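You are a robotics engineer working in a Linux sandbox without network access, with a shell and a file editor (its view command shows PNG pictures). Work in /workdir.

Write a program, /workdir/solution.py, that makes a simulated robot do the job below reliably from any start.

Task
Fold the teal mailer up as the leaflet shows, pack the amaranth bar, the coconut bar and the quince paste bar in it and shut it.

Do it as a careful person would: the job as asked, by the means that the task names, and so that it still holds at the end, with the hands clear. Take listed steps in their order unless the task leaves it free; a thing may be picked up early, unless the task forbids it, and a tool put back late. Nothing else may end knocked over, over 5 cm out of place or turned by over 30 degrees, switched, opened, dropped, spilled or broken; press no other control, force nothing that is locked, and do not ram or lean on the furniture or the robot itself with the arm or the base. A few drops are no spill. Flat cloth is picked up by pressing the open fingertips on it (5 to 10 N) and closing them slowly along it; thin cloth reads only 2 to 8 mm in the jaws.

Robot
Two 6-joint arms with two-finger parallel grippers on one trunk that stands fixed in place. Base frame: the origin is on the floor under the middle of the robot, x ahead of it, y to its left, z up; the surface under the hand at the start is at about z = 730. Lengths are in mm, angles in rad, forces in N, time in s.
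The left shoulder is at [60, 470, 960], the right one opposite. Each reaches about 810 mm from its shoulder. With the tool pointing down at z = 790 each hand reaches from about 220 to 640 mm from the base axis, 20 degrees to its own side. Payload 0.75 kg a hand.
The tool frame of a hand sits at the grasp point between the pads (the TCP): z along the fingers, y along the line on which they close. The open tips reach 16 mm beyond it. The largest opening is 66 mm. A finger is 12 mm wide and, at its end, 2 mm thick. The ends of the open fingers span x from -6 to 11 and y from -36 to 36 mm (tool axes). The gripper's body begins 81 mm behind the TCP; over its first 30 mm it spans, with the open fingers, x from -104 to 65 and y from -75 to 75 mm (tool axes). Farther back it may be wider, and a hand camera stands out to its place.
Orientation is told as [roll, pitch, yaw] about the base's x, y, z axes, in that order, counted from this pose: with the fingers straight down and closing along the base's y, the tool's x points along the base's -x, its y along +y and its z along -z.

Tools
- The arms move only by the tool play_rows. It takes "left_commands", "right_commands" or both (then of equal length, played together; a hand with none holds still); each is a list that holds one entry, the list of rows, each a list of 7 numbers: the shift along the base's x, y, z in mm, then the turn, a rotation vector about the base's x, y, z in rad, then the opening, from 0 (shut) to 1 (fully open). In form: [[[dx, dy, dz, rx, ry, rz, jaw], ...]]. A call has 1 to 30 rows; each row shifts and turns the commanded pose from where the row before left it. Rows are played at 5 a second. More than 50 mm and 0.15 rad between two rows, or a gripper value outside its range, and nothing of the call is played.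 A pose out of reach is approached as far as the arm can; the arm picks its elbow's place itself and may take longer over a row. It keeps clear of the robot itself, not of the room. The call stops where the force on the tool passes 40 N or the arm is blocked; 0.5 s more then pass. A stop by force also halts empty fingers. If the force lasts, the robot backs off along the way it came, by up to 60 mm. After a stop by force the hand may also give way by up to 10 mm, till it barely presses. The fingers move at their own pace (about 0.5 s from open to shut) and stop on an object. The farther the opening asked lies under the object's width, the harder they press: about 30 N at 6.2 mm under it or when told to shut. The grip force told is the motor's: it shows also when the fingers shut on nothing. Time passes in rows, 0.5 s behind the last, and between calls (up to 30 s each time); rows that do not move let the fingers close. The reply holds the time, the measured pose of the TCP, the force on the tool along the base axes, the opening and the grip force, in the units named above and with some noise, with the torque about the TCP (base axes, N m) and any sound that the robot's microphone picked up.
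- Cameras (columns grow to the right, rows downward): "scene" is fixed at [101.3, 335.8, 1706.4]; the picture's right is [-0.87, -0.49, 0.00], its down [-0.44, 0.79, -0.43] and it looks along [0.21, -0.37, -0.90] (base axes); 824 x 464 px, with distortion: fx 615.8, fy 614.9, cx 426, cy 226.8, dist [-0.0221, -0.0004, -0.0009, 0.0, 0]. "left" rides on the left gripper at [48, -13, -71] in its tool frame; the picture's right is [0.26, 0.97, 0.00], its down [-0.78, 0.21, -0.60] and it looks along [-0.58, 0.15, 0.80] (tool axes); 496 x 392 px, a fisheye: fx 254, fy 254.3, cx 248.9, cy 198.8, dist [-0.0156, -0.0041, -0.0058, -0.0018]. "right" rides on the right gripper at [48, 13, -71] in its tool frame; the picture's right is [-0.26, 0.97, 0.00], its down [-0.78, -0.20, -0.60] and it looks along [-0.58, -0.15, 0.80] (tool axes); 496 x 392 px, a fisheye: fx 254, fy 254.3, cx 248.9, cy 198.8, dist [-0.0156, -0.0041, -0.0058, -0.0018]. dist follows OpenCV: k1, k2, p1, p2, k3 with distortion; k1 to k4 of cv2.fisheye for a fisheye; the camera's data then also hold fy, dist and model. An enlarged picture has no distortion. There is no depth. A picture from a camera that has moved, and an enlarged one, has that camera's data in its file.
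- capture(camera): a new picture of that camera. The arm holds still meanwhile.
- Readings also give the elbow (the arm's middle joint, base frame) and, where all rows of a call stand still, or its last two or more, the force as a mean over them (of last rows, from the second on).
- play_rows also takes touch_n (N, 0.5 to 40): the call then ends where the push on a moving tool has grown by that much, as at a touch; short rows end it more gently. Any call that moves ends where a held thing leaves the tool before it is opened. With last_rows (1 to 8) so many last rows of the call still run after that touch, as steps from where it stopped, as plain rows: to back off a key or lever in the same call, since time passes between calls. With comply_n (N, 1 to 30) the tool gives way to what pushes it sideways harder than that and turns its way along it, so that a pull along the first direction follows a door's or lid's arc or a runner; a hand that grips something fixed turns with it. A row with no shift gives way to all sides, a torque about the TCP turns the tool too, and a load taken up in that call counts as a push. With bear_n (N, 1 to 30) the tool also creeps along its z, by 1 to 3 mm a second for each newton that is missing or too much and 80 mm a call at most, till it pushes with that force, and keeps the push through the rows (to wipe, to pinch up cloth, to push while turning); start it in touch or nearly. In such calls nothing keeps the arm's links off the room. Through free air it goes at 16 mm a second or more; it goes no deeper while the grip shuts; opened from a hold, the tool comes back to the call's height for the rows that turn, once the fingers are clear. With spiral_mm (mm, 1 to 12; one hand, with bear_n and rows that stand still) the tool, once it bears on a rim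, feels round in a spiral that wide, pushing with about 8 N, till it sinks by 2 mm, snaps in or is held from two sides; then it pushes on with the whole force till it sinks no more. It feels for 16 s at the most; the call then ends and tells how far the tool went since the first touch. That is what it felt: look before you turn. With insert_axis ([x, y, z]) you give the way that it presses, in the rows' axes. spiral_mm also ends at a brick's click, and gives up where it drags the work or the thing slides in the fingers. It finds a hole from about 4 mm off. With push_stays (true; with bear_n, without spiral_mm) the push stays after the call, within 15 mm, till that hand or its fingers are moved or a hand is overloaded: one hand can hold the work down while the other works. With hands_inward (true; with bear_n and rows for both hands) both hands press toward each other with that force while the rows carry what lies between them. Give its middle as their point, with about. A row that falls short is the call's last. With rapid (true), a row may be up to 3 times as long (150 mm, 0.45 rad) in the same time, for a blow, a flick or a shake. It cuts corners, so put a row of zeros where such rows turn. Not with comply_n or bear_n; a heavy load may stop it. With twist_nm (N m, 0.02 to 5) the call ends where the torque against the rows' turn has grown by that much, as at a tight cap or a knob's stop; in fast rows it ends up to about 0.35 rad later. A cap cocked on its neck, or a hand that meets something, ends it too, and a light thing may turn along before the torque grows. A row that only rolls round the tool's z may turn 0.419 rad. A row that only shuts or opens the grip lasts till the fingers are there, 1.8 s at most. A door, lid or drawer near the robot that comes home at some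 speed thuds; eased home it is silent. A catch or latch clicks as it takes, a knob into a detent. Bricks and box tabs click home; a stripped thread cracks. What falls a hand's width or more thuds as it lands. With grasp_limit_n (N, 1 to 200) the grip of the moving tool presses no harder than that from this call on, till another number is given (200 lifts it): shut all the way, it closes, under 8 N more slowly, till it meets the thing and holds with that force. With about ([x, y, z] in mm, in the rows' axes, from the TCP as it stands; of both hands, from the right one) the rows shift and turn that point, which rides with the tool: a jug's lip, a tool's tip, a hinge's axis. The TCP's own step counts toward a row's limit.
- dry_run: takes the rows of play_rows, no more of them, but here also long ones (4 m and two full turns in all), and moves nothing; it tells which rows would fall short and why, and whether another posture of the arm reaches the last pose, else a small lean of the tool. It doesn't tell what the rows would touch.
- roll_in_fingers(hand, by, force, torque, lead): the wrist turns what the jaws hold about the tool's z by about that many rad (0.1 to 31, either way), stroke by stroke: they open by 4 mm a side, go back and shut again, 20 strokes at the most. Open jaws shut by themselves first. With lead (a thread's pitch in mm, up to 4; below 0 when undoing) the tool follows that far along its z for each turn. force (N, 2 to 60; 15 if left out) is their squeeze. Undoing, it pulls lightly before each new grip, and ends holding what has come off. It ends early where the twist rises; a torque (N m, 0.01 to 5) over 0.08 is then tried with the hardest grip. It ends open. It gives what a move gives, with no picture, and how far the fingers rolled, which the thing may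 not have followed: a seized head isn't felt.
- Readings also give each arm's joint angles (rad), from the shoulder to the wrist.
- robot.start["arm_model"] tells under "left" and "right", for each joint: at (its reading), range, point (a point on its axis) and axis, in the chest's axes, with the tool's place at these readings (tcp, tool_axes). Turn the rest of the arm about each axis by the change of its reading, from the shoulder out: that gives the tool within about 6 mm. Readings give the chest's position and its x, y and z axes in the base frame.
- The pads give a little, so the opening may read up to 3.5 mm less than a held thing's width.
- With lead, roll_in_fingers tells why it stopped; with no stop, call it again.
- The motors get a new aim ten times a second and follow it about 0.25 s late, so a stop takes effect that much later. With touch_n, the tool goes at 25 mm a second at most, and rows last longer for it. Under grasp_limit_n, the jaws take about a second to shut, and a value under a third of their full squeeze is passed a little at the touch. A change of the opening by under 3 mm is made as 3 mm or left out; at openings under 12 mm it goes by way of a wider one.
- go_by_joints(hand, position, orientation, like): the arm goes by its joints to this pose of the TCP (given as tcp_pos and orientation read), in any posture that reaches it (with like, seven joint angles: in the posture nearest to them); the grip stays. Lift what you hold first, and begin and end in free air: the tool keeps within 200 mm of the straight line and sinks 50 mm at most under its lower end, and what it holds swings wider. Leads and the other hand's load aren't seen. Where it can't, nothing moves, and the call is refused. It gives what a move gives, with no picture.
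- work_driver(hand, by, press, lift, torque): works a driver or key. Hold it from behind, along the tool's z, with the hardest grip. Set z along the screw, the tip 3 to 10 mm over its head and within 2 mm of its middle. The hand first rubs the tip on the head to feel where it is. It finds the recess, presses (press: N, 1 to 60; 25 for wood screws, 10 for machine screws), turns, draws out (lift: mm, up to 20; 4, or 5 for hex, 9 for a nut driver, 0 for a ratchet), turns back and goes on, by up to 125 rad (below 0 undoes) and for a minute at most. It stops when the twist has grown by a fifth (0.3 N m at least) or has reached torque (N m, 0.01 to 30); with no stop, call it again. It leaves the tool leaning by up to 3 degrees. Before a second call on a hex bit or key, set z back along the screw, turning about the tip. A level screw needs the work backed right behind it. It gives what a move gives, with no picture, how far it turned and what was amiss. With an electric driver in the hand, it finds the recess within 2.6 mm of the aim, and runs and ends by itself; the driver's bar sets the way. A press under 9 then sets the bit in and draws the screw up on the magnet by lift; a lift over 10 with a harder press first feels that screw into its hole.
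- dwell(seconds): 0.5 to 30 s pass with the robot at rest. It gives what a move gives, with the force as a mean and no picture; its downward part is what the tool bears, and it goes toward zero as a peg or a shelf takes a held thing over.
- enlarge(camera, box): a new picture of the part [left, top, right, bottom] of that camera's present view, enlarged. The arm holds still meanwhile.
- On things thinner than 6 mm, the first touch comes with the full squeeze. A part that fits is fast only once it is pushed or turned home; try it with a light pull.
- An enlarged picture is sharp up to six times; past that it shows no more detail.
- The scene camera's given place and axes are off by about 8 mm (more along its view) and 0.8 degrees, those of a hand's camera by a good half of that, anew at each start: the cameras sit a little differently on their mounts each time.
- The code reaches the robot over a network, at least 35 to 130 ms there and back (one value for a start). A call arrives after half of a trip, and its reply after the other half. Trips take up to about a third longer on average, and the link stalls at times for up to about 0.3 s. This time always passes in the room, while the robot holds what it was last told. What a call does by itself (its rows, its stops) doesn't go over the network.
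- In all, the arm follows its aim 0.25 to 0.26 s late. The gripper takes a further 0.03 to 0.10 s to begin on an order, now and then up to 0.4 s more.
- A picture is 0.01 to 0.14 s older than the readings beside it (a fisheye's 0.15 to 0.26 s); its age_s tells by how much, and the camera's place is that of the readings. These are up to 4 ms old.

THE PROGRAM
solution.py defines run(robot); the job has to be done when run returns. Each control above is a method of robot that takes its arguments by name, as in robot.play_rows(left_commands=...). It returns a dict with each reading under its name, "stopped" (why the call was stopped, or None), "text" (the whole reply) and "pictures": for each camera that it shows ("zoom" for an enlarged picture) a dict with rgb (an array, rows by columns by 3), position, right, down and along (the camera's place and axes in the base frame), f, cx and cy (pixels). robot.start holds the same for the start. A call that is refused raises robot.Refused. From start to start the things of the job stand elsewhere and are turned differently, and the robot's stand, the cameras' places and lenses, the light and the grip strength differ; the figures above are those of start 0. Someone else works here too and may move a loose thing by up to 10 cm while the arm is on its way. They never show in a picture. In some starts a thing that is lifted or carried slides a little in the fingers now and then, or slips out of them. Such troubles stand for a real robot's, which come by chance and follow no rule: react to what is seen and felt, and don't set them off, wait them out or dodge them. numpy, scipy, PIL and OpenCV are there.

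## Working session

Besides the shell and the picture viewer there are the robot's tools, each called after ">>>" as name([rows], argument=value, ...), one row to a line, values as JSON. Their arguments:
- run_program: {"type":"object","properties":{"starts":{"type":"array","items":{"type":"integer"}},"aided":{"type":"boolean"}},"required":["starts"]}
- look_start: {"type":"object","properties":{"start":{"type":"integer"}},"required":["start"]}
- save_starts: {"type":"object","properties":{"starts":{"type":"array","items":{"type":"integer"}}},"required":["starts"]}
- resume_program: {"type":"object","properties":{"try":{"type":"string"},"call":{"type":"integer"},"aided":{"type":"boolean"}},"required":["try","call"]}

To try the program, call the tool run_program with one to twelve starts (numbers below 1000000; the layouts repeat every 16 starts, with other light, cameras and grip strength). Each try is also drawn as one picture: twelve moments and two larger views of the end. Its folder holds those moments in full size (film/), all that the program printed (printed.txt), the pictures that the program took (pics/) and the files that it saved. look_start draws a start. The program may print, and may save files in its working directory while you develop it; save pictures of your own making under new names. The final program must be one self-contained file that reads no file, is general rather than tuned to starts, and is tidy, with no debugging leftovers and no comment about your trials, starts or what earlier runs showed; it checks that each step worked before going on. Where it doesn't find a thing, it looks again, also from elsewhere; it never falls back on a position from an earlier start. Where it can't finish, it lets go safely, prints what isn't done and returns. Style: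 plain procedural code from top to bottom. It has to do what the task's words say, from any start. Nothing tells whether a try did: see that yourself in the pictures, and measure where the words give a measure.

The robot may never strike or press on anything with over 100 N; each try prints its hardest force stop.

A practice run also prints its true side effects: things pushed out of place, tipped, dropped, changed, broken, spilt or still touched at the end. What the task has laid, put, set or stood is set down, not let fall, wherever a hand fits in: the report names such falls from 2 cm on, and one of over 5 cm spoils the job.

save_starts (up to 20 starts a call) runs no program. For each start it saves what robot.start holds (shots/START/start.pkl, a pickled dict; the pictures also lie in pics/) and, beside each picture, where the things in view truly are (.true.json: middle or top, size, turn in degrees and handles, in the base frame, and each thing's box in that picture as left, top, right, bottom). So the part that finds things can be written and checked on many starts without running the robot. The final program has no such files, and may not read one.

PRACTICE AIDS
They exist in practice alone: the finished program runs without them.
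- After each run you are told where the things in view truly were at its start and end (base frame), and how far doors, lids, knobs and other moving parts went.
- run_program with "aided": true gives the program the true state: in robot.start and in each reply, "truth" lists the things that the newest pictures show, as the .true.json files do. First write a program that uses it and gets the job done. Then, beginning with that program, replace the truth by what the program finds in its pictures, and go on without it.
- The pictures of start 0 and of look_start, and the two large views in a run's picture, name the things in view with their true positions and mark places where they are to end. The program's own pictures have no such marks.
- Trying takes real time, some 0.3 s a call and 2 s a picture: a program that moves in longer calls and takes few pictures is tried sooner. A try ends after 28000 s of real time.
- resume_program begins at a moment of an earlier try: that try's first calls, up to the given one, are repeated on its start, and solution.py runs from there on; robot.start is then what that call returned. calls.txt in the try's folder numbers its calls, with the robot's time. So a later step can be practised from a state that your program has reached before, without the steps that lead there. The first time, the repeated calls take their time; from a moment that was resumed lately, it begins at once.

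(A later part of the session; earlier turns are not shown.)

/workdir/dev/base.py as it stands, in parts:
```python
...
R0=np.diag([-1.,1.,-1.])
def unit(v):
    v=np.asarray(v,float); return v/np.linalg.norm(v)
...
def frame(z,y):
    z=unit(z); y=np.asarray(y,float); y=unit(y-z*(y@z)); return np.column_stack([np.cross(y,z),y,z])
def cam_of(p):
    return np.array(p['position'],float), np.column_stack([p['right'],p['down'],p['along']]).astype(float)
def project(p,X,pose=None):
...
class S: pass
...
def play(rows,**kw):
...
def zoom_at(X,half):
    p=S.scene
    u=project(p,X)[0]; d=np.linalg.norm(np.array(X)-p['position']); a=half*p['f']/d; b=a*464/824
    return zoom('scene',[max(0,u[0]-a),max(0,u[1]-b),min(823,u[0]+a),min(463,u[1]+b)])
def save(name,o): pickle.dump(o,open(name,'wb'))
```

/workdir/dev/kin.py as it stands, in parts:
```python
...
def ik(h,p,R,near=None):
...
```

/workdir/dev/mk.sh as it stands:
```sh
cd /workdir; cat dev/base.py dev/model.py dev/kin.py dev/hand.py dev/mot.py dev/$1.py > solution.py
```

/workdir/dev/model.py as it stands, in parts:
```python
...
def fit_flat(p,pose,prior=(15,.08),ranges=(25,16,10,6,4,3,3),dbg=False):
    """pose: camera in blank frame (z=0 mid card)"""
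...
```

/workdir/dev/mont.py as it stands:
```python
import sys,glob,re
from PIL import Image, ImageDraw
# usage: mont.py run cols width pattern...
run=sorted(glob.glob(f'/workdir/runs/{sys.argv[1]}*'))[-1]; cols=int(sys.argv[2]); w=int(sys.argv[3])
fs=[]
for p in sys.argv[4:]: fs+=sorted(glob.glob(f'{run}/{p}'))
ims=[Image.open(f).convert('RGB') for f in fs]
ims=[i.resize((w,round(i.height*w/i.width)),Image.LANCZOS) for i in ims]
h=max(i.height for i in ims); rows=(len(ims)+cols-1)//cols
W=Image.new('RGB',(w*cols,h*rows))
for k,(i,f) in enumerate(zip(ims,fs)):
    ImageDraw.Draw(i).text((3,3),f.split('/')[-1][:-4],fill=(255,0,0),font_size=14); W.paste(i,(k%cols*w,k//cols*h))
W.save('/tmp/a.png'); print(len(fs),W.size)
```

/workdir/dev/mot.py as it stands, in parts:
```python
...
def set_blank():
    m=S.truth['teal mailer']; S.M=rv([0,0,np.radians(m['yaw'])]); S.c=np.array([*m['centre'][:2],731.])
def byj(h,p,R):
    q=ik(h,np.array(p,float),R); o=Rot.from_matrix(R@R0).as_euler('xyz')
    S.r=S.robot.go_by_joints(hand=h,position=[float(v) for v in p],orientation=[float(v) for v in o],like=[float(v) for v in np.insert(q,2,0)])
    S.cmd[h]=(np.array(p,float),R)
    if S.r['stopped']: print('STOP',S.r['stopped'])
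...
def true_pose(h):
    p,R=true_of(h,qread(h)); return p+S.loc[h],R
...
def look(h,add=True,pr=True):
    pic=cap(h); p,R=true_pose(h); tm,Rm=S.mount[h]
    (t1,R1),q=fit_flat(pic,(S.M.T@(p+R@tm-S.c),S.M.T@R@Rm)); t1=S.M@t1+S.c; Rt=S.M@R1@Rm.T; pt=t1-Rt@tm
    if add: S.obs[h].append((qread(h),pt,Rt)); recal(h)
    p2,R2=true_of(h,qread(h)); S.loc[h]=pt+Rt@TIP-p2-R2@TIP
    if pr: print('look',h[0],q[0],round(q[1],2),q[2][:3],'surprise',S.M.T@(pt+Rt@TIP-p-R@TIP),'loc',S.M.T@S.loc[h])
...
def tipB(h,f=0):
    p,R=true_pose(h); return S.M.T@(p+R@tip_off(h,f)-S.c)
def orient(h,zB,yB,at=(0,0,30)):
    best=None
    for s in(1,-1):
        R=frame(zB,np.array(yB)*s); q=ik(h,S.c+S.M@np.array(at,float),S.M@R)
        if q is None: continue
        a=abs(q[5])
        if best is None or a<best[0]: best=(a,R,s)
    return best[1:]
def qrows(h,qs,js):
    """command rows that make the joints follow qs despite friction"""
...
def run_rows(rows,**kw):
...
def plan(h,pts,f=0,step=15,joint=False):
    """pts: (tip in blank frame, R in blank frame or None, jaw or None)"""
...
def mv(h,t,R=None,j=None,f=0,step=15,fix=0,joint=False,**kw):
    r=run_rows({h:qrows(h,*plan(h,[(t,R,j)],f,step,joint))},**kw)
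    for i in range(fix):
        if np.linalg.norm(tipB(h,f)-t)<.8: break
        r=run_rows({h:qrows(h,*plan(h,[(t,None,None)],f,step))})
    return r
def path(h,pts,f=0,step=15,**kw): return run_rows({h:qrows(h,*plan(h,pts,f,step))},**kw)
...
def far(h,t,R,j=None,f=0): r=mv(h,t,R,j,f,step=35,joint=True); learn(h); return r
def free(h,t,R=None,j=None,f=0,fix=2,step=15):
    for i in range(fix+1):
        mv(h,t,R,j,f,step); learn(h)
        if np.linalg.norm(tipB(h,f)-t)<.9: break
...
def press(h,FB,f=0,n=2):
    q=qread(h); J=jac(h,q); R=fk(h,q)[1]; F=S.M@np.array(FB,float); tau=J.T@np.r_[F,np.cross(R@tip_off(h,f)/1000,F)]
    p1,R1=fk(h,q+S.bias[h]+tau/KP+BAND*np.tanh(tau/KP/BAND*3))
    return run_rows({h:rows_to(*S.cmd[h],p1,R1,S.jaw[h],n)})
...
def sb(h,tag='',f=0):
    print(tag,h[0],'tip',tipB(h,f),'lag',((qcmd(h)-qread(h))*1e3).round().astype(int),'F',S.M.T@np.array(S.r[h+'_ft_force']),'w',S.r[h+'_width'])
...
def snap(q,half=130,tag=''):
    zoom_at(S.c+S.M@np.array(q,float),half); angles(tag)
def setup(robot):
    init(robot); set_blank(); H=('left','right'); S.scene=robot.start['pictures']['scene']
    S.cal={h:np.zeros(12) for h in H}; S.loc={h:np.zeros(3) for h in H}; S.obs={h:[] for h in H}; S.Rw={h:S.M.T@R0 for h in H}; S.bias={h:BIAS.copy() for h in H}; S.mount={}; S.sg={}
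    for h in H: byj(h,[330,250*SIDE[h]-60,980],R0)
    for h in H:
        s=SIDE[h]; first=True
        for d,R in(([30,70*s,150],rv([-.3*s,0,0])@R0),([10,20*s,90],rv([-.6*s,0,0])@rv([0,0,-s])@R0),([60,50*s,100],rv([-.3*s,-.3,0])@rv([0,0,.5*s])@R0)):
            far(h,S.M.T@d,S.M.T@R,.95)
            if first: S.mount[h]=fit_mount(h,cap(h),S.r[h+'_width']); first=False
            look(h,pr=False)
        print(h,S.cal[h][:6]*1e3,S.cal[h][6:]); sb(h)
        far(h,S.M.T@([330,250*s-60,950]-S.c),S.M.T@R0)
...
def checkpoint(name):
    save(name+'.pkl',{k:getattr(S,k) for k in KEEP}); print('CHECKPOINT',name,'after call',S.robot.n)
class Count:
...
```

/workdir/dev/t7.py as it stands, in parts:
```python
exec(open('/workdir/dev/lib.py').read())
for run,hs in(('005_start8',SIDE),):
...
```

```bash
cd /workdir; python3 dev/mont.py 002 3 660 'pics/00[3-9]_zoom.png' 'pics/010_zoom.png'; python3 - <<'E'
import json
for t in json.load(open('/workdir/shots/0/pics/000_scene.true.json'))['things']: print({k:v for k,v in t.items() if k!='box'})
E
```

```text
8 (1980, 1104)
{'name': 'teal mailer', 'centre': [243.0, -29.0, 731.0], 'size': [166.0, 103.0, 3.0], 'yaw': -93.0, 'tilt': 0, 'foot_top_z': [730.0, 733.0]}
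{'name': 'amaranth bar', 'centre': [468.0, 235.0, 738.0], 'size': [90.0, 36.0, 16.0], 'yaw': 36.0, 'tilt': 0, 'foot_top_z': [730.0, 746.0]}
{'name': 'teal mailer inside', 'top': [247.0, -29.0, 733.0], 'size': [122.0, 76.0], 'yaw': -93.0}
{'name': 'coconut bar', 'centre': [345.0, 233.0, 738.0], 'size': [90.0, 32.0, 16.0], 'yaw': -76.0, 'tilt': 0, 'foot_top_z': [730.0, 746.0]}
{'name': 'quince paste bar', 'centre': [437.0, 145.0, 738.0], 'size': [80.0, 36.0, 16.0], 'yaw': -8.0, 'tilt': 0, 'foot_top_z': [730.0, 746.0]}
{'name': 'teal mailer back wall', 'centre': [324.0, -34.0, 731.0], 'moves': 'turns', 'axis': [-0.05, -1.0, 0.0], 'pivot': [295.0, -32.0, 731.0], 'now': -0.0, 'shut_open': [90.0, 0.0]}
{'name': 'teal mailer lid', 'centre': [404.0, -38.0, 731.0], 'moves': 'turns', 'axis': [-0.05, -1.0, 0.0], 'pivot': [354.0, -35.0, 731.0], 'now': -0.0, 'shut_open': [90.0, 0.0]}
{'name': 'teal mailer right lid wing', 'centre': [399.0, -131.0, 731.0], 'handles': [[408.0, -152.0, 731.0]], 'moves': 'turns', 'axis': [-1.0, 0.05, 0.0], 'pivot': [398.0, -110.0, 731.0], 'now': 0.0, 'shut_open': [90.0, 0.0]}
{'name': 'teal mailer right back ear', 'centre': [317.0, -136.0, 731.0], 'handles': [[313.0, -152.0, 731.0]], 'moves': 'turns', 'axis': [-1.0, 0.05, 0.0], 'pivot': [321.0, -113.0, 731.0], 'now': 0.0, 'shut_open': [90.0, 0.0]}
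{'name': 'teal mailer tuck flap', 'centre': [479.0, -42.0, 731.0], 'handles': [[497.0, -43.0, 731.0]], 'moves': 'turns', 'axis': [-0.05, -1.0, 0.0], 'pivot': [453.0, -41.0, 731.0], 'now': -0.0, 'shut_open': [90.0, 0.0]}
{'name': 'teal mailer left lid wing', 'centre': [409.0, 55.0, 731.0], 'handles': [[420.0, 75.0, 731.0]], 'moves': 'turns', 'axis': [1.0, -0.05, 0.0], 'pivot': [406.0, 34.0, 731.0], 'now': 0.0, 'shut_open': [90.0, 0.0]}
{'name': 'teal mailer left back ear', 'centre': [328.0, 69.0, 731.0], 'handles': [[325.0, 86.0, 731.0]], 'moves': 'turns', 'axis': [1.0, -0.05, 0.0], 'pivot': [329.0, 46.0, 731.0], 'now': 0.0, 'shut_open': [90.0, 0.0]}
{'name': 'teal mailer right outer wall', 'centre': [237.0, -142.0, 731.0], 'moves': 'turns', 'axis': [-1.0, 0.05, 0.0], 'pivot': [239.0, -112.0, 731.0], 'now': -0.0, 'shut_open': [90.0, 0.0]}
{'name': 'teal mailer right wall top', 'centre': [235.0, -175.0, 731.0], 'moves': 'turns', 'axis': [-1.0, 0.05, 0.0], 'pivot': [236.0, -171.0, 731.0], 'now': -0.0, 'shut_open': [90.0, 0.0]}
{'name': 'teal mailer left outer wall', 'centre': [249.0, 84.0, 731.0], 'moves': 'turns', 'axis': [1.0, -0.05, 0.0], 'pivot': [248.0, 54.0, 731.0], 'now': -0.0, 'shut_open': [90.0, 0.0]}
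{'name': 'teal mailer right inner wall', 'centre': [234.0, -207.0, 731.0], 'handles': [[233.0, -228.0, 731.0]], 'moves': 'turns', 'axis': [-1.0, 0.05, 0.0], 'pivot': [235.0, -178.0, 731.0], 'now': -0.0, 'shut_open': [90.0, 0.0]}
```

View /tmp/a.png

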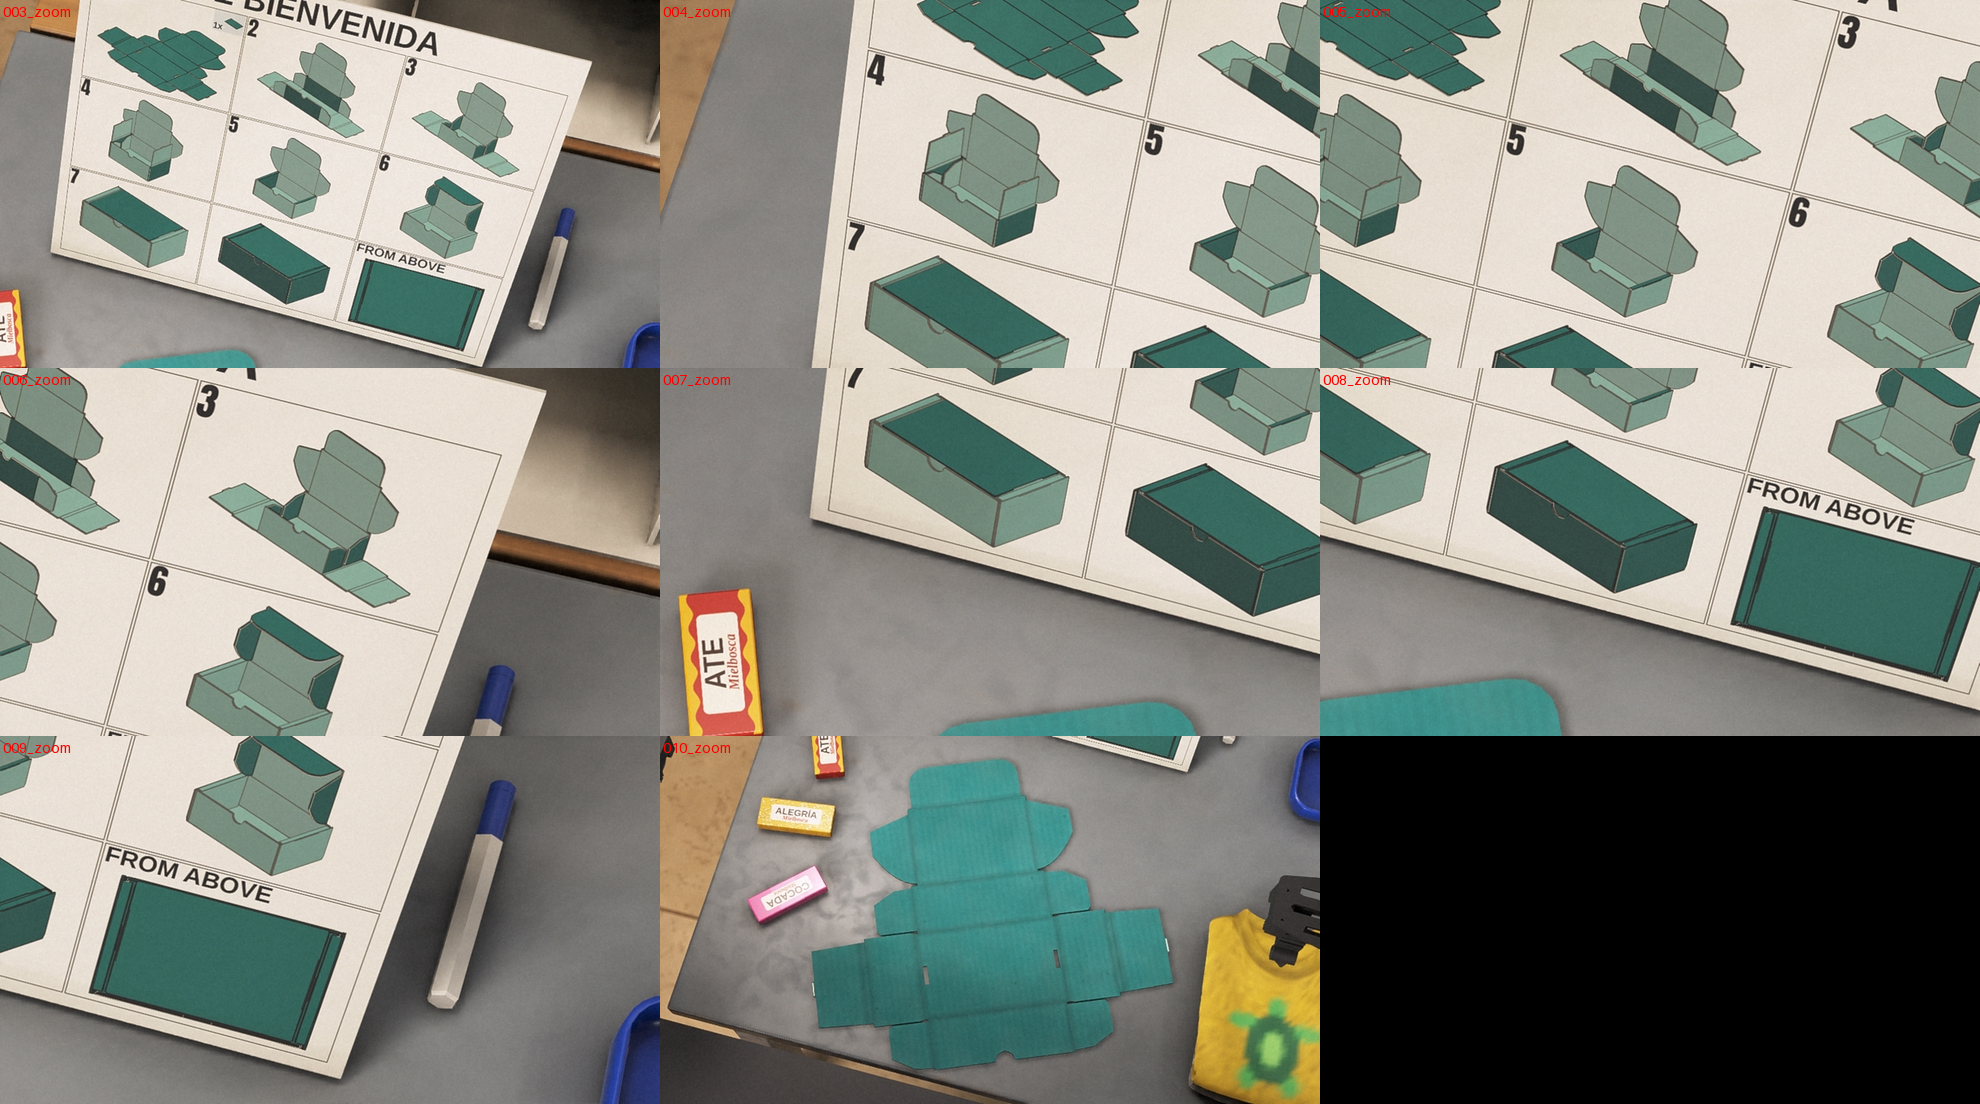

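View /workdir/dev/rect.png

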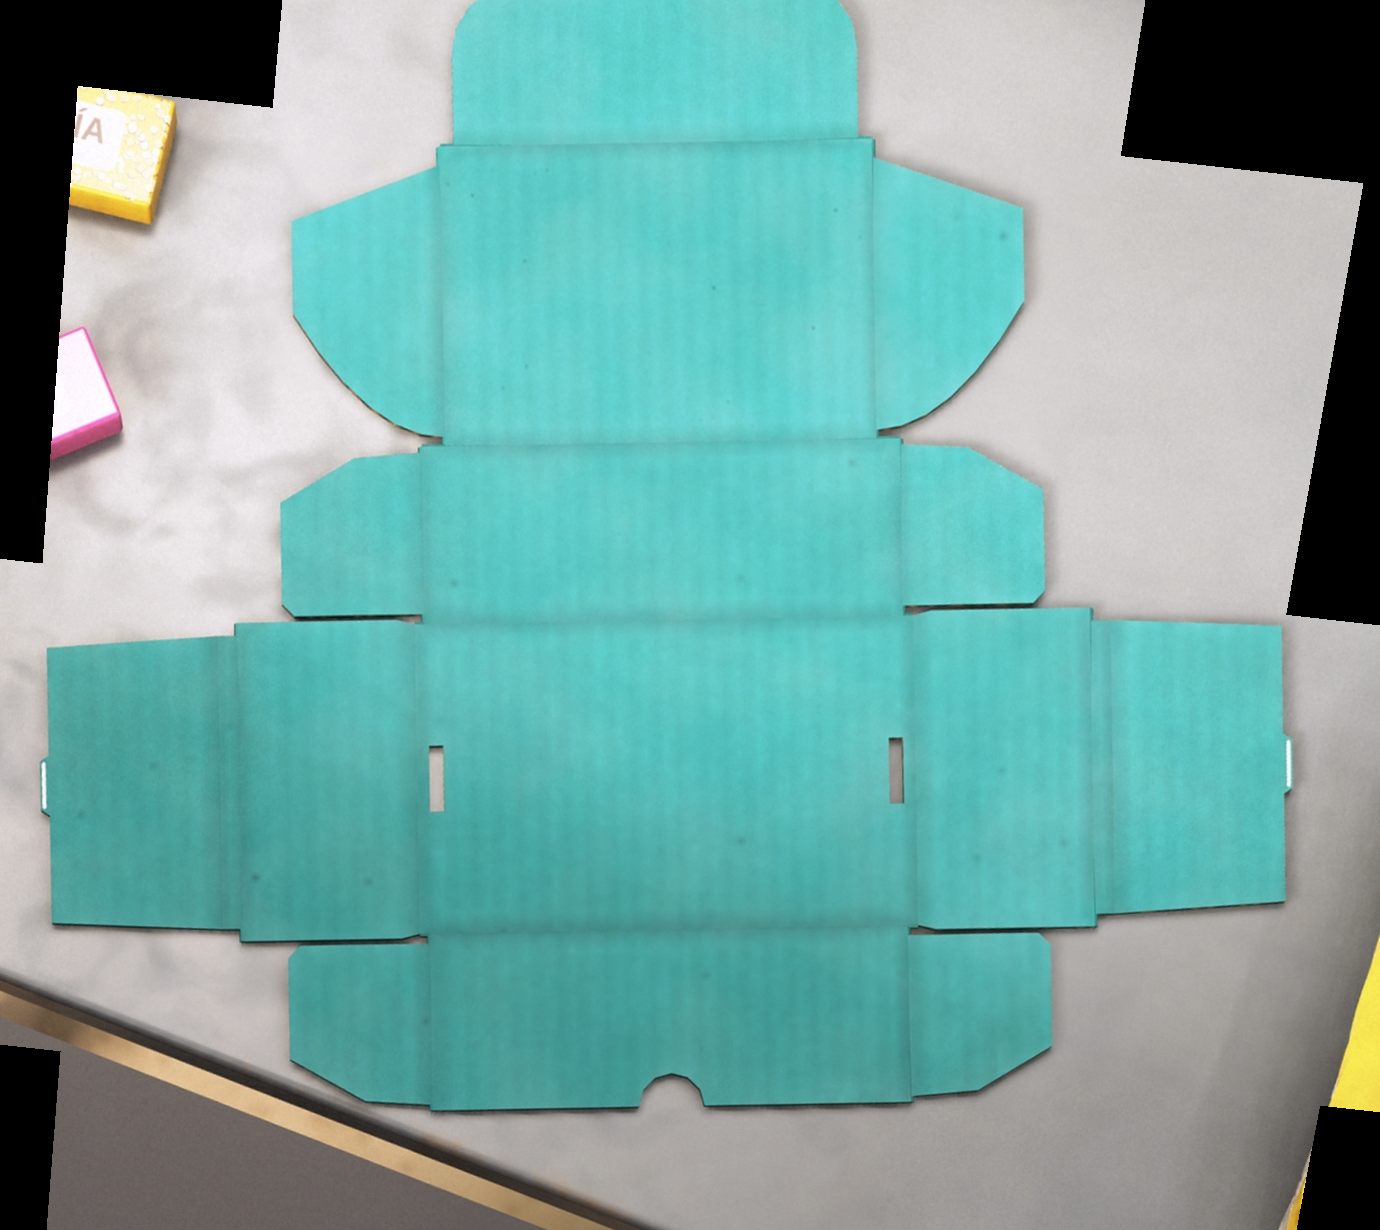

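```bash
cd /workdir; cat dev/rect.py dev/lib.py; python3 - <<'E'
import json,numpy as np
for s in range(16):
    j=json.load(open(f'/workdir/shots/{s}/pics/000_scene.json'))
    print(s,np.round(j['position']),np.round(j['along'],2),round(j['f']))
E
```

```text
import sys; sys.path.insert(0,'/workdir/dev')
from base import *
pics,log,truth=pickle.load(open('runs/003_start3/e1.pkl','rb'))
m=truth['teal mailer']; a=np.radians(m['yaw']); M=rv([0,0,a]); c=np.array([*m['centre'][:2],732.5])
k=3
xs=np.arange(-230,230,1/k); ys=np.arange(280,-130,-1/k); X,Y=np.meshgrid(xs,ys)
P=c+np.column_stack([X.ravel(),Y.ravel(),0*X.ravel()])@M.T
acc=np.zeros((*X.shape,3)); w=np.zeros(X.shape)
for p in pics[:8]:
    u=project(p,P).astype(np.float32).reshape(*X.shape,2)
    im=cv2.remap(p['rgb'],u[...,0],u[...,1],cv2.INTER_LINEAR)
    ww=np.clip(np.minimum(np.minimum(u[...,0],822-u[...,0]),np.minimum(u[...,1],458-u[...,1])),0,40)
    acc+=im*ww[...,None]; w+=ww
im=(acc/np.maximum(w,1e-6)[...,None]).astype(np.uint8)
cv2.imwrite('dev/rect.png',im[...,::-1])
im=im.copy()
for x in range(-220,230,20):
    cv2.putText(im,str(x),((x+230)*k-12,12),0,.4,(255,0,0)); 
    for y in range(-120,280,20): cv2.circle(im,((x+230)*k,(280-y)*k),1,(255,0,0),-1)
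for y in range(-120,280,20): cv2.putText(im,str(y),(0,(280-y)*k+4),0,.4,(255,0,0))
cv2.imwrite('/tmp/a.png',im[...,::-1])
for _f in('base','model','kin','hand'): exec(open(f'/workdir/dev/{_f}.py').read())
from scipy.optimize import least_squares
import sys,glob
np.set_printoptions(precision=2,suppress=True,linewidth=200)
0 [ 101.  336. 1706.] [ 0.21 -0.37 -0.9 ] 616
1 [ 189.  -74. 1693.] [ 0.28 -0.01 -0.96] 548
2 [ 285.   28. 1718.] [ 0.16 -0.06 -0.98] 477
3 [   2. -131. 1997.] [ 0.32  0.09 -0.94] 616
4 [ 223.   60. 1700.] [ 0.23 -0.05 -0.97] 475
5 [ 321.   74. 1714.] [ 0.11 -0.13 -0.99] 534
6 [ 106. -102. 1665.] [ 0.33  0.14 -0.93] 485
7 [  66.  -98. 1638.] [ 0.36  0.12 -0.93] 477
8 [  38.  914. 1496.] [ 0.36 -0.74 -0.57] 616
9 [ 325.  -82. 1694.] [ 0.11  0.03 -0.99] 427
10 [ 301. -271. 1633.] [ 0.19  0.26 -0.95] 490
11 [ 273.   24. 1705.] [ 0.18  0.01 -0.98] 423
12 [ 100.  -45. 1640.] [ 0.29  0.09 -0.95] 478
13 [  11.  -79. 2017.] [ 0.34  0.04 -0.94] 616
14 [ 295.   -6. 1753.] [ 0.16  0.01 -0.99] 420
15 [ 102.  326. 2008.] [ 0.2  -0.26 -0.94] 616
```

```bash
cd /workdir; cat > dev/lay.py <<'E'
exec(open('/workdir/dev/lib.py').read())
import json
ims=[]
for s in range(16):
    st_=pickle.load(open(f'/workdir/shots/{s}/start.pkl','rb')); p=st_['pictures']['scene']
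    k=.48
    X,Y=np.meshgrid(np.arange(850,50,-1/k),np.arange(400,-600,-1/k),indexing='ij')
    u=project(p,np.column_stack([X.ravel(),Y.ravel(),0*X.ravel()+731])).astype(np.float32).reshape(*X.shape,2)
    im=cv2.remap(p['rgb'],u[...,0],u[...,1],cv2.INTER_LINEAR)
    for x in range(100,850,100):
        for y in range(-500,400,100): cv2.circle(im,(int((400-y)*k),int((850-x)*k)),3 if (x,y)==(300,0) else 1,(255,0,0),-1)
    cv2.putText(im,str(s),(5,25),0,.9,(255,0,0),2); ims.append(im)
W=np.vstack([np.hstack(ims[i:i+4]) for i in range(0,16,4)]); cv2.imwrite('/tmp/a.png',W[...,::-1])
E
python3 dev/lay.py
```

```text
(no output)
```

View /tmp/a.png

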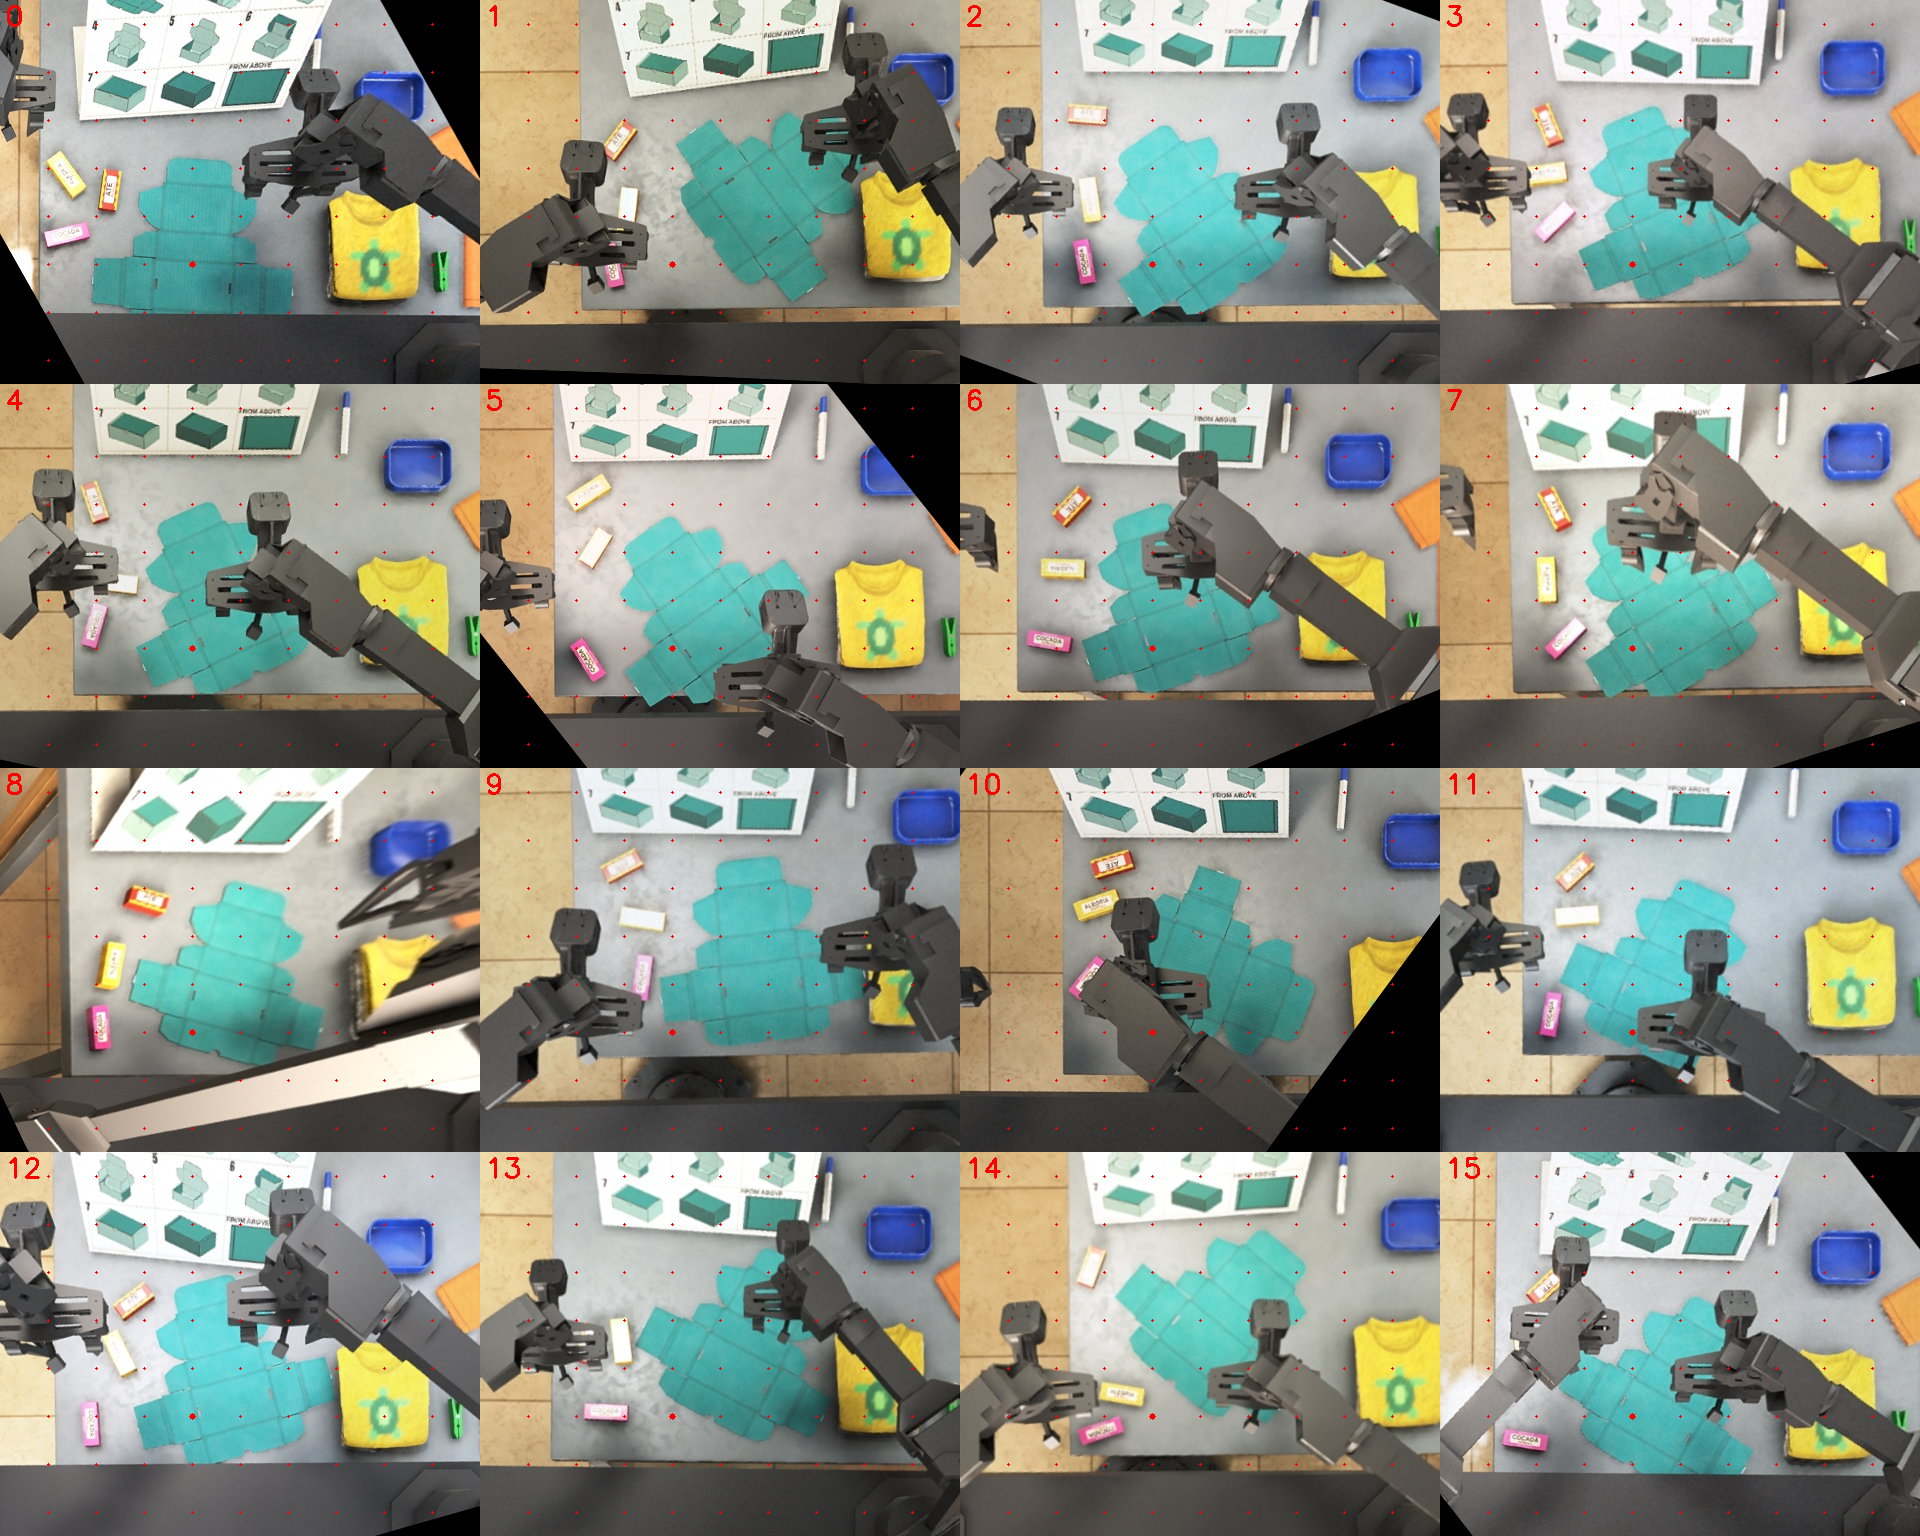

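```bash
cd /workdir; cat > dev/e5.py <<'E'
def run(robot):
    import os; print(os.path.exists('/workdir/dev/base.py'))
    setup(Count(robot))
    A,Hd='left','right'
    R,s=orient(Hd,[-.5,0,-1],[0,1,0]); far(Hd,[20,0,50],R,0); free(Hd,[20,0,10])
    mv(Hd,[20,0,0],step=4); press(Hd,[0,0,-15]); sb(Hd)
    R,s=orient(A,[.2,0,-1],[-1,0,0],[-200,0,30])
    far(A,[-212,25,50],R,.7,s); look(A); checkpoint('c1')
    for tilt,lim,dz in((0,3,-3),(0,6,-3),(-.1,5,-3),(.7,4,-6),(.7,8,-6),(.95,5,-6)):
        set_blank()
        R,s=orient(A,[np.sin(tilt),0,-np.cos(tilt)],[-1,0,0],[-200,0,30]); j=.7 if tilt<.5 else 1
        free(A,[-212,25,30],R,j,s); look(A,pr=False); free(A,[-211,25,6],f=s)
        mv(A,[-211,25,dz],f=s,step=4); sb(A,'down',s); S.loc[A][2]+=-1-tipB(A,s)[2]
        play({A:[[0]*6+[0]]*1},grasp_limit_n=lim); S.jaw[A]=S.r[A+'_width']/66; sb(A,'in',s); print(S.r[A+'_gripper_force'])
        for d in((1,0,8),(3,0,10)):
            t=tipB(A,s); qs,js=plan(A,[(t+d,None,None)],s,8); run_rows({A:qrows(A,qs,[0]*len(qs))}); S.jaw[A]=S.r[A+'_width']/66; sb(A,'up',s); snap([-150,0,0],100,tag=str((tilt,lim)))
        play({A:[[0]*6+[1]]*1},grasp_limit_n=200)
        mv(A,[-225,25,30],f=s); snap([-150,0,0],100,tag='after')
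E
sh dev/mk.sh e5
```

```text
(no output)
```

>>> run_program(starts=[6], aided=true)

```text
start 6: the program ran to its end; ended at 139 s after 114 calls; force stops 1, the hardest at 40 N; side effects: gift box is still touched; picture: runs/009_start6/film.png
truly, at the start (base frame, mm): teal mailer middle [335.0, -59.0, 731.0], turned -71.0 degrees; amaranth bar middle [461.0, 186.0, 738.0], turned 88.0 degrees; teal mailer inside top [339.0, -57.0, 733.0], turned -71.0 degrees; coconut bar middle [308.0, 216.0, 738.0], turned -100.0 degrees; quince paste bar middle [589.0, 168.0, 738.0], turned 136.0 degrees; teal mailer right outer wall middle [372.0, -166.0, 731.0], turned to -0.0 degrees (shut 90.0, open 0.0); teal mailer front wall middle [259.0, -85.0, 731.0], turned to 0.0 degrees (shut 90.0, open 0.0); teal mailer right front ear middle [294.0, -181.0, 731.0], turned to -0.0 degrees (shut 90.0, open 0.0); teal mailer right wall top middle [383.0, -197.0, 731.0], turned to -0.0 degrees (shut 90.0, open 0.0); teal mailer back wall middle [412.0, -32.0, 731.0], turned to -0.0 degrees (shut 90.0, open 0.0); teal mailer right back ear middle [444.0, -130.0, 731.0], turned to 0.0 degrees (shut 90.0, open 0.0); teal mailer right inner wall middle [393.0, -227.0, 731.0], turned to -0.0 degrees (shut 90.0, open 0.0); teal mailer left outer wall middle [299.0, 48.0, 731.0], turned to -0.0 degrees (shut 90.0, open 0.0); teal mailer left front ear middle [227.0, 12.0, 731.0], turned to -0.0 degrees (shut 90.0, open 0.0); teal mailer left back ear middle [377.0, 64.0, 731.0], turned to 0.0 degrees (shut 90.0, open 0.0); teal mailer lid middle [487.0, -6.0, 731.0], turned to -0.0 degrees (shut 90.0, open 0.0)
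truly, at the end (base frame, mm): teal mailer middle [337.0, -57.0, 731.0], turned -71.0 degrees; amaranth bar middle [461.0, 186.0, 738.0], turned 88.0 degrees; teal mailer inside top [341.0, -56.0, 733.0], turned -71.0 degrees; coconut bar middle [325.0, 201.0, 738.0], turned -98.0 degrees; quince paste bar middle [589.0, 168.0, 738.0], turned 136.0 degrees; teal mailer right outer wall middle [373.0, -164.0, 732.0], turned to 0.0 degrees (shut 90.0, open 0.0); teal mailer front wall middle [260.0, -83.0, 732.0], turned to 0.0 degrees (shut 90.0, open 0.0); teal mailer back wall middle [414.0, -31.0, 731.0], turned to -0.0 degrees (shut 90.0, open 0.0); teal mailer left inner wall middle [279.0, 111.0, 731.0], turned to 0.1 degrees (shut 90.0, open 0.0); teal mailer right back ear middle [445.0, -128.0, 732.0], turned to 0.0 degrees (shut 90.0, open 0.0); teal mailer right front ear middle [295.0, -180.0, 732.0], turned to 0.0 degrees (shut 90.0, open 0.0); teal mailer left wall top middle [290.0, 81.0, 732.0], turned to -0.2 degrees (shut 90.0, open 0.0); teal mailer right wall top middle [384.0, -195.0, 732.0], turned to -0.0 degrees (shut 90.0, open 0.0); teal mailer left outer wall middle [300.0, 50.0, 732.0], turned to 0.0 degrees (shut 90.0, open 0.0); teal mailer right inner wall middle [394.0, -225.0, 732.0], turned to -0.0 degrees (shut 90.0, open 0.0); teal mailer left back ear middle [379.0, 66.0, 732.0], turned to 0.0 degrees (shut 90.0, open 0.0)
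truly, parts that move: teal mailer right outer wall turns from 90 (shut) to 0 (open) degrees: -0 at the start, -0 to -0 on the way, 0 at the end; teal mailer front wall turns from 90 (shut) to 0 (open) degrees: 0 at the start, 0 to 0 on the way, 0 at the end; teal mailer right front ear turns from 90 (shut) to 0 (open) degrees: -0 at the start, -0 to -0 on the way, 0 at the end; teal mailer right wall top turns from 90 (shut) to 0 (open) degrees: -0 at the start, -0 to -0 on the way, -0 at the end; teal mailer back wall turns from 90 (shut) to 0 (open) degrees: -0 at the start, -0 to -0 on the way, -0 at the end; teal mailer right back ear turns from 90 (shut) to 0 (open) degrees: 0 at the start, 0 to 0 on the way, 0 at the end; teal mailer right inner wall turns from 90 (shut) to 0 (open) degrees: -0 at the start, -0 to -0 on the way, -0 at the end; teal mailer left outer wall turns from 90 (shut) to 0 (open) degrees: -0 at the start, -0 to -0 on the way, 0 at the end
[337.0, -57.0, 731.0] -71.0 0 {}
after | [337.0, -57.0, 731.0] -71.0 0 {}
down l tip [-209.4   25.3    5.7] lag [  4  15 -16   0 -20  11] F [-15.7  -4.2  20.1] w 43.6
in l tip [-175.9   25.4   -4.9] lag [-2  4  1 -1  5  2] F [ 3.5 -0.2  9.1] w 0.0
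8.6
up l tip [-173.2   26.3    2.8] lag [  2  -7 -14   2   8  -4] F [-5.4 -1.6  1.5] w 0.0
(-0.1, 5) | [337.0, -57.0, 731.0] -71.0 0 {}
up l tip [-167.3   27.1   16.1] lag [  1 -42 -16   5   9  -7] F [-1.5  0.1 -2.9] w 0.0
(-0.1, 5) | [337.0, -57.0, 731.0] -71.0 0 {}
after | [337.0, -57.0, 731.0] -71.0 0 {}
down l tip [-201.2   24.3    4. ] lag [-10  17  -8  -6  -5  -7] F [-4.  -5.3 16.4] w 64.7
in l tip [-182.7   26.    10.5] lag [  0  -7  -4   9   4 -12] F [-2.  -1.8  1.7] w 0.0
15.8
up l tip [-180.1   25.4   21.9] lag [  3 -37  -4   2  -2  -1] F [ 0.1  0.7 -4. ] w 0.0
(0.7, 4) | [337.0, -57.0, 731.0] -71.0 0 {}
up l tip [-173.6   25.5   36.7] lag [  2 -36 -10  -3  -1   1] F [-1.9  0.2 -3. ] w 0.0
(0.7, 4) | [337.0, -57.0, 731.0] -71.0 0 {}
after | [337.0, -57.0, 731.0] -71.0 0 {}
down l tip [-202.6   26.1    5.4] lag [ -7  24  -6  12  -2 -17] F [-8.6 -6.2 23.2] w 64.5
in l tip [-184.5   27.9    8.5] lag [ 0 -6 -5  0  0  0] F [-1.8 -1.9  1.6] w 0.7
0.0
up l tip [-181.7   29.7   20.1] lag [  0 -37 -12 -26  -6  21] F [-1.   0.5 -2.4] w 0.7
(0.7, 8) | [337.0, -57.0, 731.0] -71.0 0 {}
up l tip [-177.6   31.3   33.5] lag [  3 -36 -11  -9  -1   7] F [-1.3  0.6 -2.2] w 0.7
(0.7, 8) | [337.0, -57.0, 731.0] -71.0 0 {}
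after | [337.0, -57.0, 731.0] -71.0 0 {}
STOP stopped in row 5 (left hand): the force on the tool passed its limit at 40 N (the readings are from after the stop); the commanded pose is now the measured one
TEXT ['stops so far: 1, the hardest at 40 N', 'stopped in row 5 (left hand): the force on the tool passed its limit at 40 N (the readings are from after the stop); the commanded pose is now the measured one']
down l tip [-201.4   29.    10.9] lag [0 0 0 0 0 0] F [-2.1 -0.8  8.2] w 64.9
in l tip [-184.8   28.4   25.1] lag [-1  0 -2 -2  7  0] F [ 0.4  0.5 -1.6] w 0.0
6.0
TEXT ['stops so far: 1, the hardest at 40 N']
up l tip [-184.1   30.6   35.8] lag [  2 -21 -10  -6  -1   2] F [-1.3 -1.  -3.3] w 0.0
(0.95, 5) | [337.0, -57.0, 731.0] -71.0 0 {}
TEXT ['stops so far: 1, the hardest at 40 N']
up l tip [-181.5   32.4   48.1] lag [ -2 -22  -8   5   0  -4] F [-1.3 -1.4 -4.2] w 0.0
(0.95, 5) | [337.0, -57.0, 731.0] -71.0 0 {}
TEXT ['stops so far: 1, the hardest at 40 N']
after | [337.0, -57.0, 731.0] -71.0 0 {}
```

```bash
cd /workdir; head -32 runs/009_start6/printed.txt | cut -c1-200; ls runs/009_start6/pics | grep png | tr '\n' ' '; python3 dev/mont.py 009 4 490 'pics/0[234]*_left.png' 'pics/0[234]*_zoom.png'
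```

```text
True
mount left [-0.5 -0.9  6.2] [-0.2  0.4 -0.2] 0.09
left [-11.8  -1.8   9.9  32.5 -30.8 -15.3] [-4.4  1.2  0.6  0.3  0.3 -0.3]
 l tip [-26.2  71.8 102.7] lag [  1 -44 -16  -2   5   6] F [-0.7  0.4 -2.7] w 62.9
mount right [-1.3  0.1  3.5] [-0.4 -0.1  0.2] 0.09
right [  6.3   2.1  -0.6 -26.8 -11.8 -30.4] [-4.3  2.  -0.9  0.2  0.3 -0.1]
 r tip [ 68.1  40.6 100.8] lag [  2 -42 -17   2   1  -1] F [ 0.9 -0.6 -2.5] w 62.9
 r tip [17.7  2.   2.7] lag [ -2  27  17 -15  -4  -3] F [-2.3  4.  19.5] w 0.0
look l 56 0.15 [1.4 3.9 1.2] surprise [ 2.6 -0.6  1.6] loc [ 1.2 -0.3  0.7]
CHECKPOINT c1 after call 25
down l tip [-209.8   24.9    3.6] lag [ -4  10 -16  -1 -21  10] F [-15.   -6.1  17.3] w 44.2
in l tip [-203.9   25.2   -1.5] lag [ -3   7 -11  -7 -16  15] F [-15.1  -5.6  16.4] w 39.4
4.8
up l tip [-190.9   27.7   12. ] lag [  3 -39 -10   0   1   4] F [-2.1 -0.5 -2.6] w 24.9
(0, 3) | [337.0, -57.0, 731.0] -71.0 0 {}
up l tip [-171.6   28.2   26.6] lag [  1 -39 -16   6   6   0] F [-0.2  0.2 -3. ] w 0.0
(0, 3) | [337.0, -57.0, 731.0] -71.0 0 {}
after | [337.0, -57.0, 731.0] -71.0 0 {}
down l tip [-210.7   24.6    0.4] lag [  1   6   1   2 -12   2] F [-3.9 -0.6 12.2] w 45.3
in l tip [-205.4   24.9   -1.8] lag [0 4 2 1 0 3] F [ 0.6 -0.3 11.7] w 40.5
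4.5
up l tip [-192.8   26.3   10.4] lag [  2 -38 -14  -1   4   1] F [-2.1 -0.1 -1.8] w 24.2
(0, 6) | [337.0, -57.0, 731.0] -71.0 0 {}
up l tip [-174.7   27.6   23.6] lag [  2 -42 -12   6   3  -5] F [-2.1 -0.1 -3.1] w 0.0
(0, 6) | [337.0, -57.0, 731.0] -71.0 0 {}
after | [337.0, -57.0, 731.0] -71.0 0 {}
down l tip [-209.4   25.3    5.7] lag [  4  15 -16   0 -20  11] F [-15.7  -4.2  20.1] w 43.6
in l tip [-175.9   25.4   -4.9] lag [-2  4  1 -1  5  2] F [ 3.5 -0.2  9.1] w 0.0
8.6
up l tip [-173.2   26.3    2.8] lag [  2  -7 -14   2   8  -4] F [-5.4 -1.6  1.5] w 0.0
(-0.1, 5) | [337.0, -57.0, 731.0] -71.0 0 {}
up l tip [-167.3   27.1   16.1] lag [  1 -42 -16   5   9  -7] F [-1.5  0.1 -2.9] w 0.0
000_left.png 000_right.png 000_scene.png 004_left.png 005_left.png 008_left.png 011_left.png 014_right.png 015_right.png 018_right.png 020_right.png 030_left.png 035_left.png 044_zoom.png 046_zoom.png 050_zoom.png 053_left.png 059_zoom.png 061_zoom.png 065_zoom.png 069_left.png 078_zoom.png 080_zoom.png 083_zoom.png 086_left.png 095_zoom.png 097_zoom.png 100_zoom.png 102_left.png 111_zoom.png 113_zoom.png 116_zoom.png 121_left.png 129_zoom.png 132_zoom.png 135_zoom.png 4 (1960, 387)
```

View /tmp/a.png

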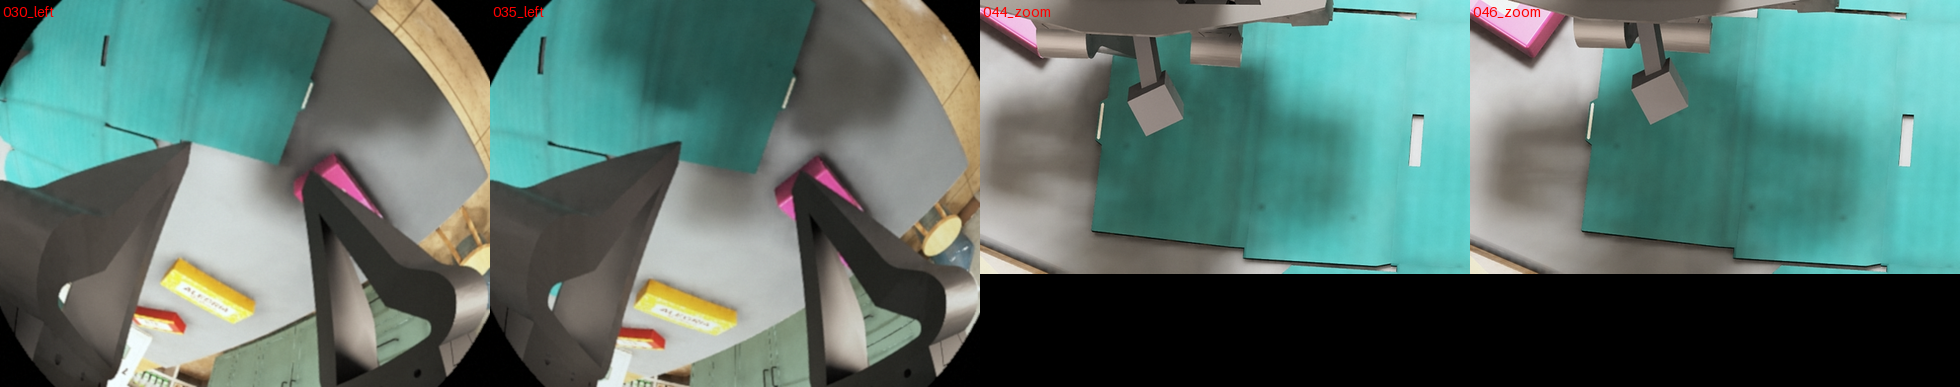

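```bash
cd /workdir; cat > dev/e6.py <<'E'
def run(robot):
    setup(Count(robot)); out=[]
    h='right'; byj('left',[330,400,980],R0)
    pic=zoom_at(S.c+S.M@[0,70,0],330); t,R=cam_of(pic)
    (t1,R1),q=fit_flat(pic,(S.M.T@(t-S.c),S.M.T@R),prior=(15,.03),ranges=(40,25,16,10,6,4,3,3)); t1=S.M@t1+S.c; R1=S.M@R1; print(q,t1-t)
    dR=R1@R.T; P=np.array([400,-20,900.]); v=unit(P-t1)
    z=unit(np.cross(v,[1,0,0])); z*=np.sign(z[1])
    for y,j in((np.cross(v,z),1),(-np.cross(v,z),0),(v,1),(-v,.5)):
        Rw=frame(z,y); qq=ik(h,P,Rw); print(qq)
        try:
            byj(h,P,Rw)
        except Exception as e: print(e); continue
        play({h:[[0]*6+[j]]*3})
        pic=zoom_at(P-z*100,230); out.append((pic,(t1,dR@cam_of(pic)[1]),true_pose(h)))
    save('g.pkl',out)
E
sh dev/mk.sh e6
```

```text
(no output)
```

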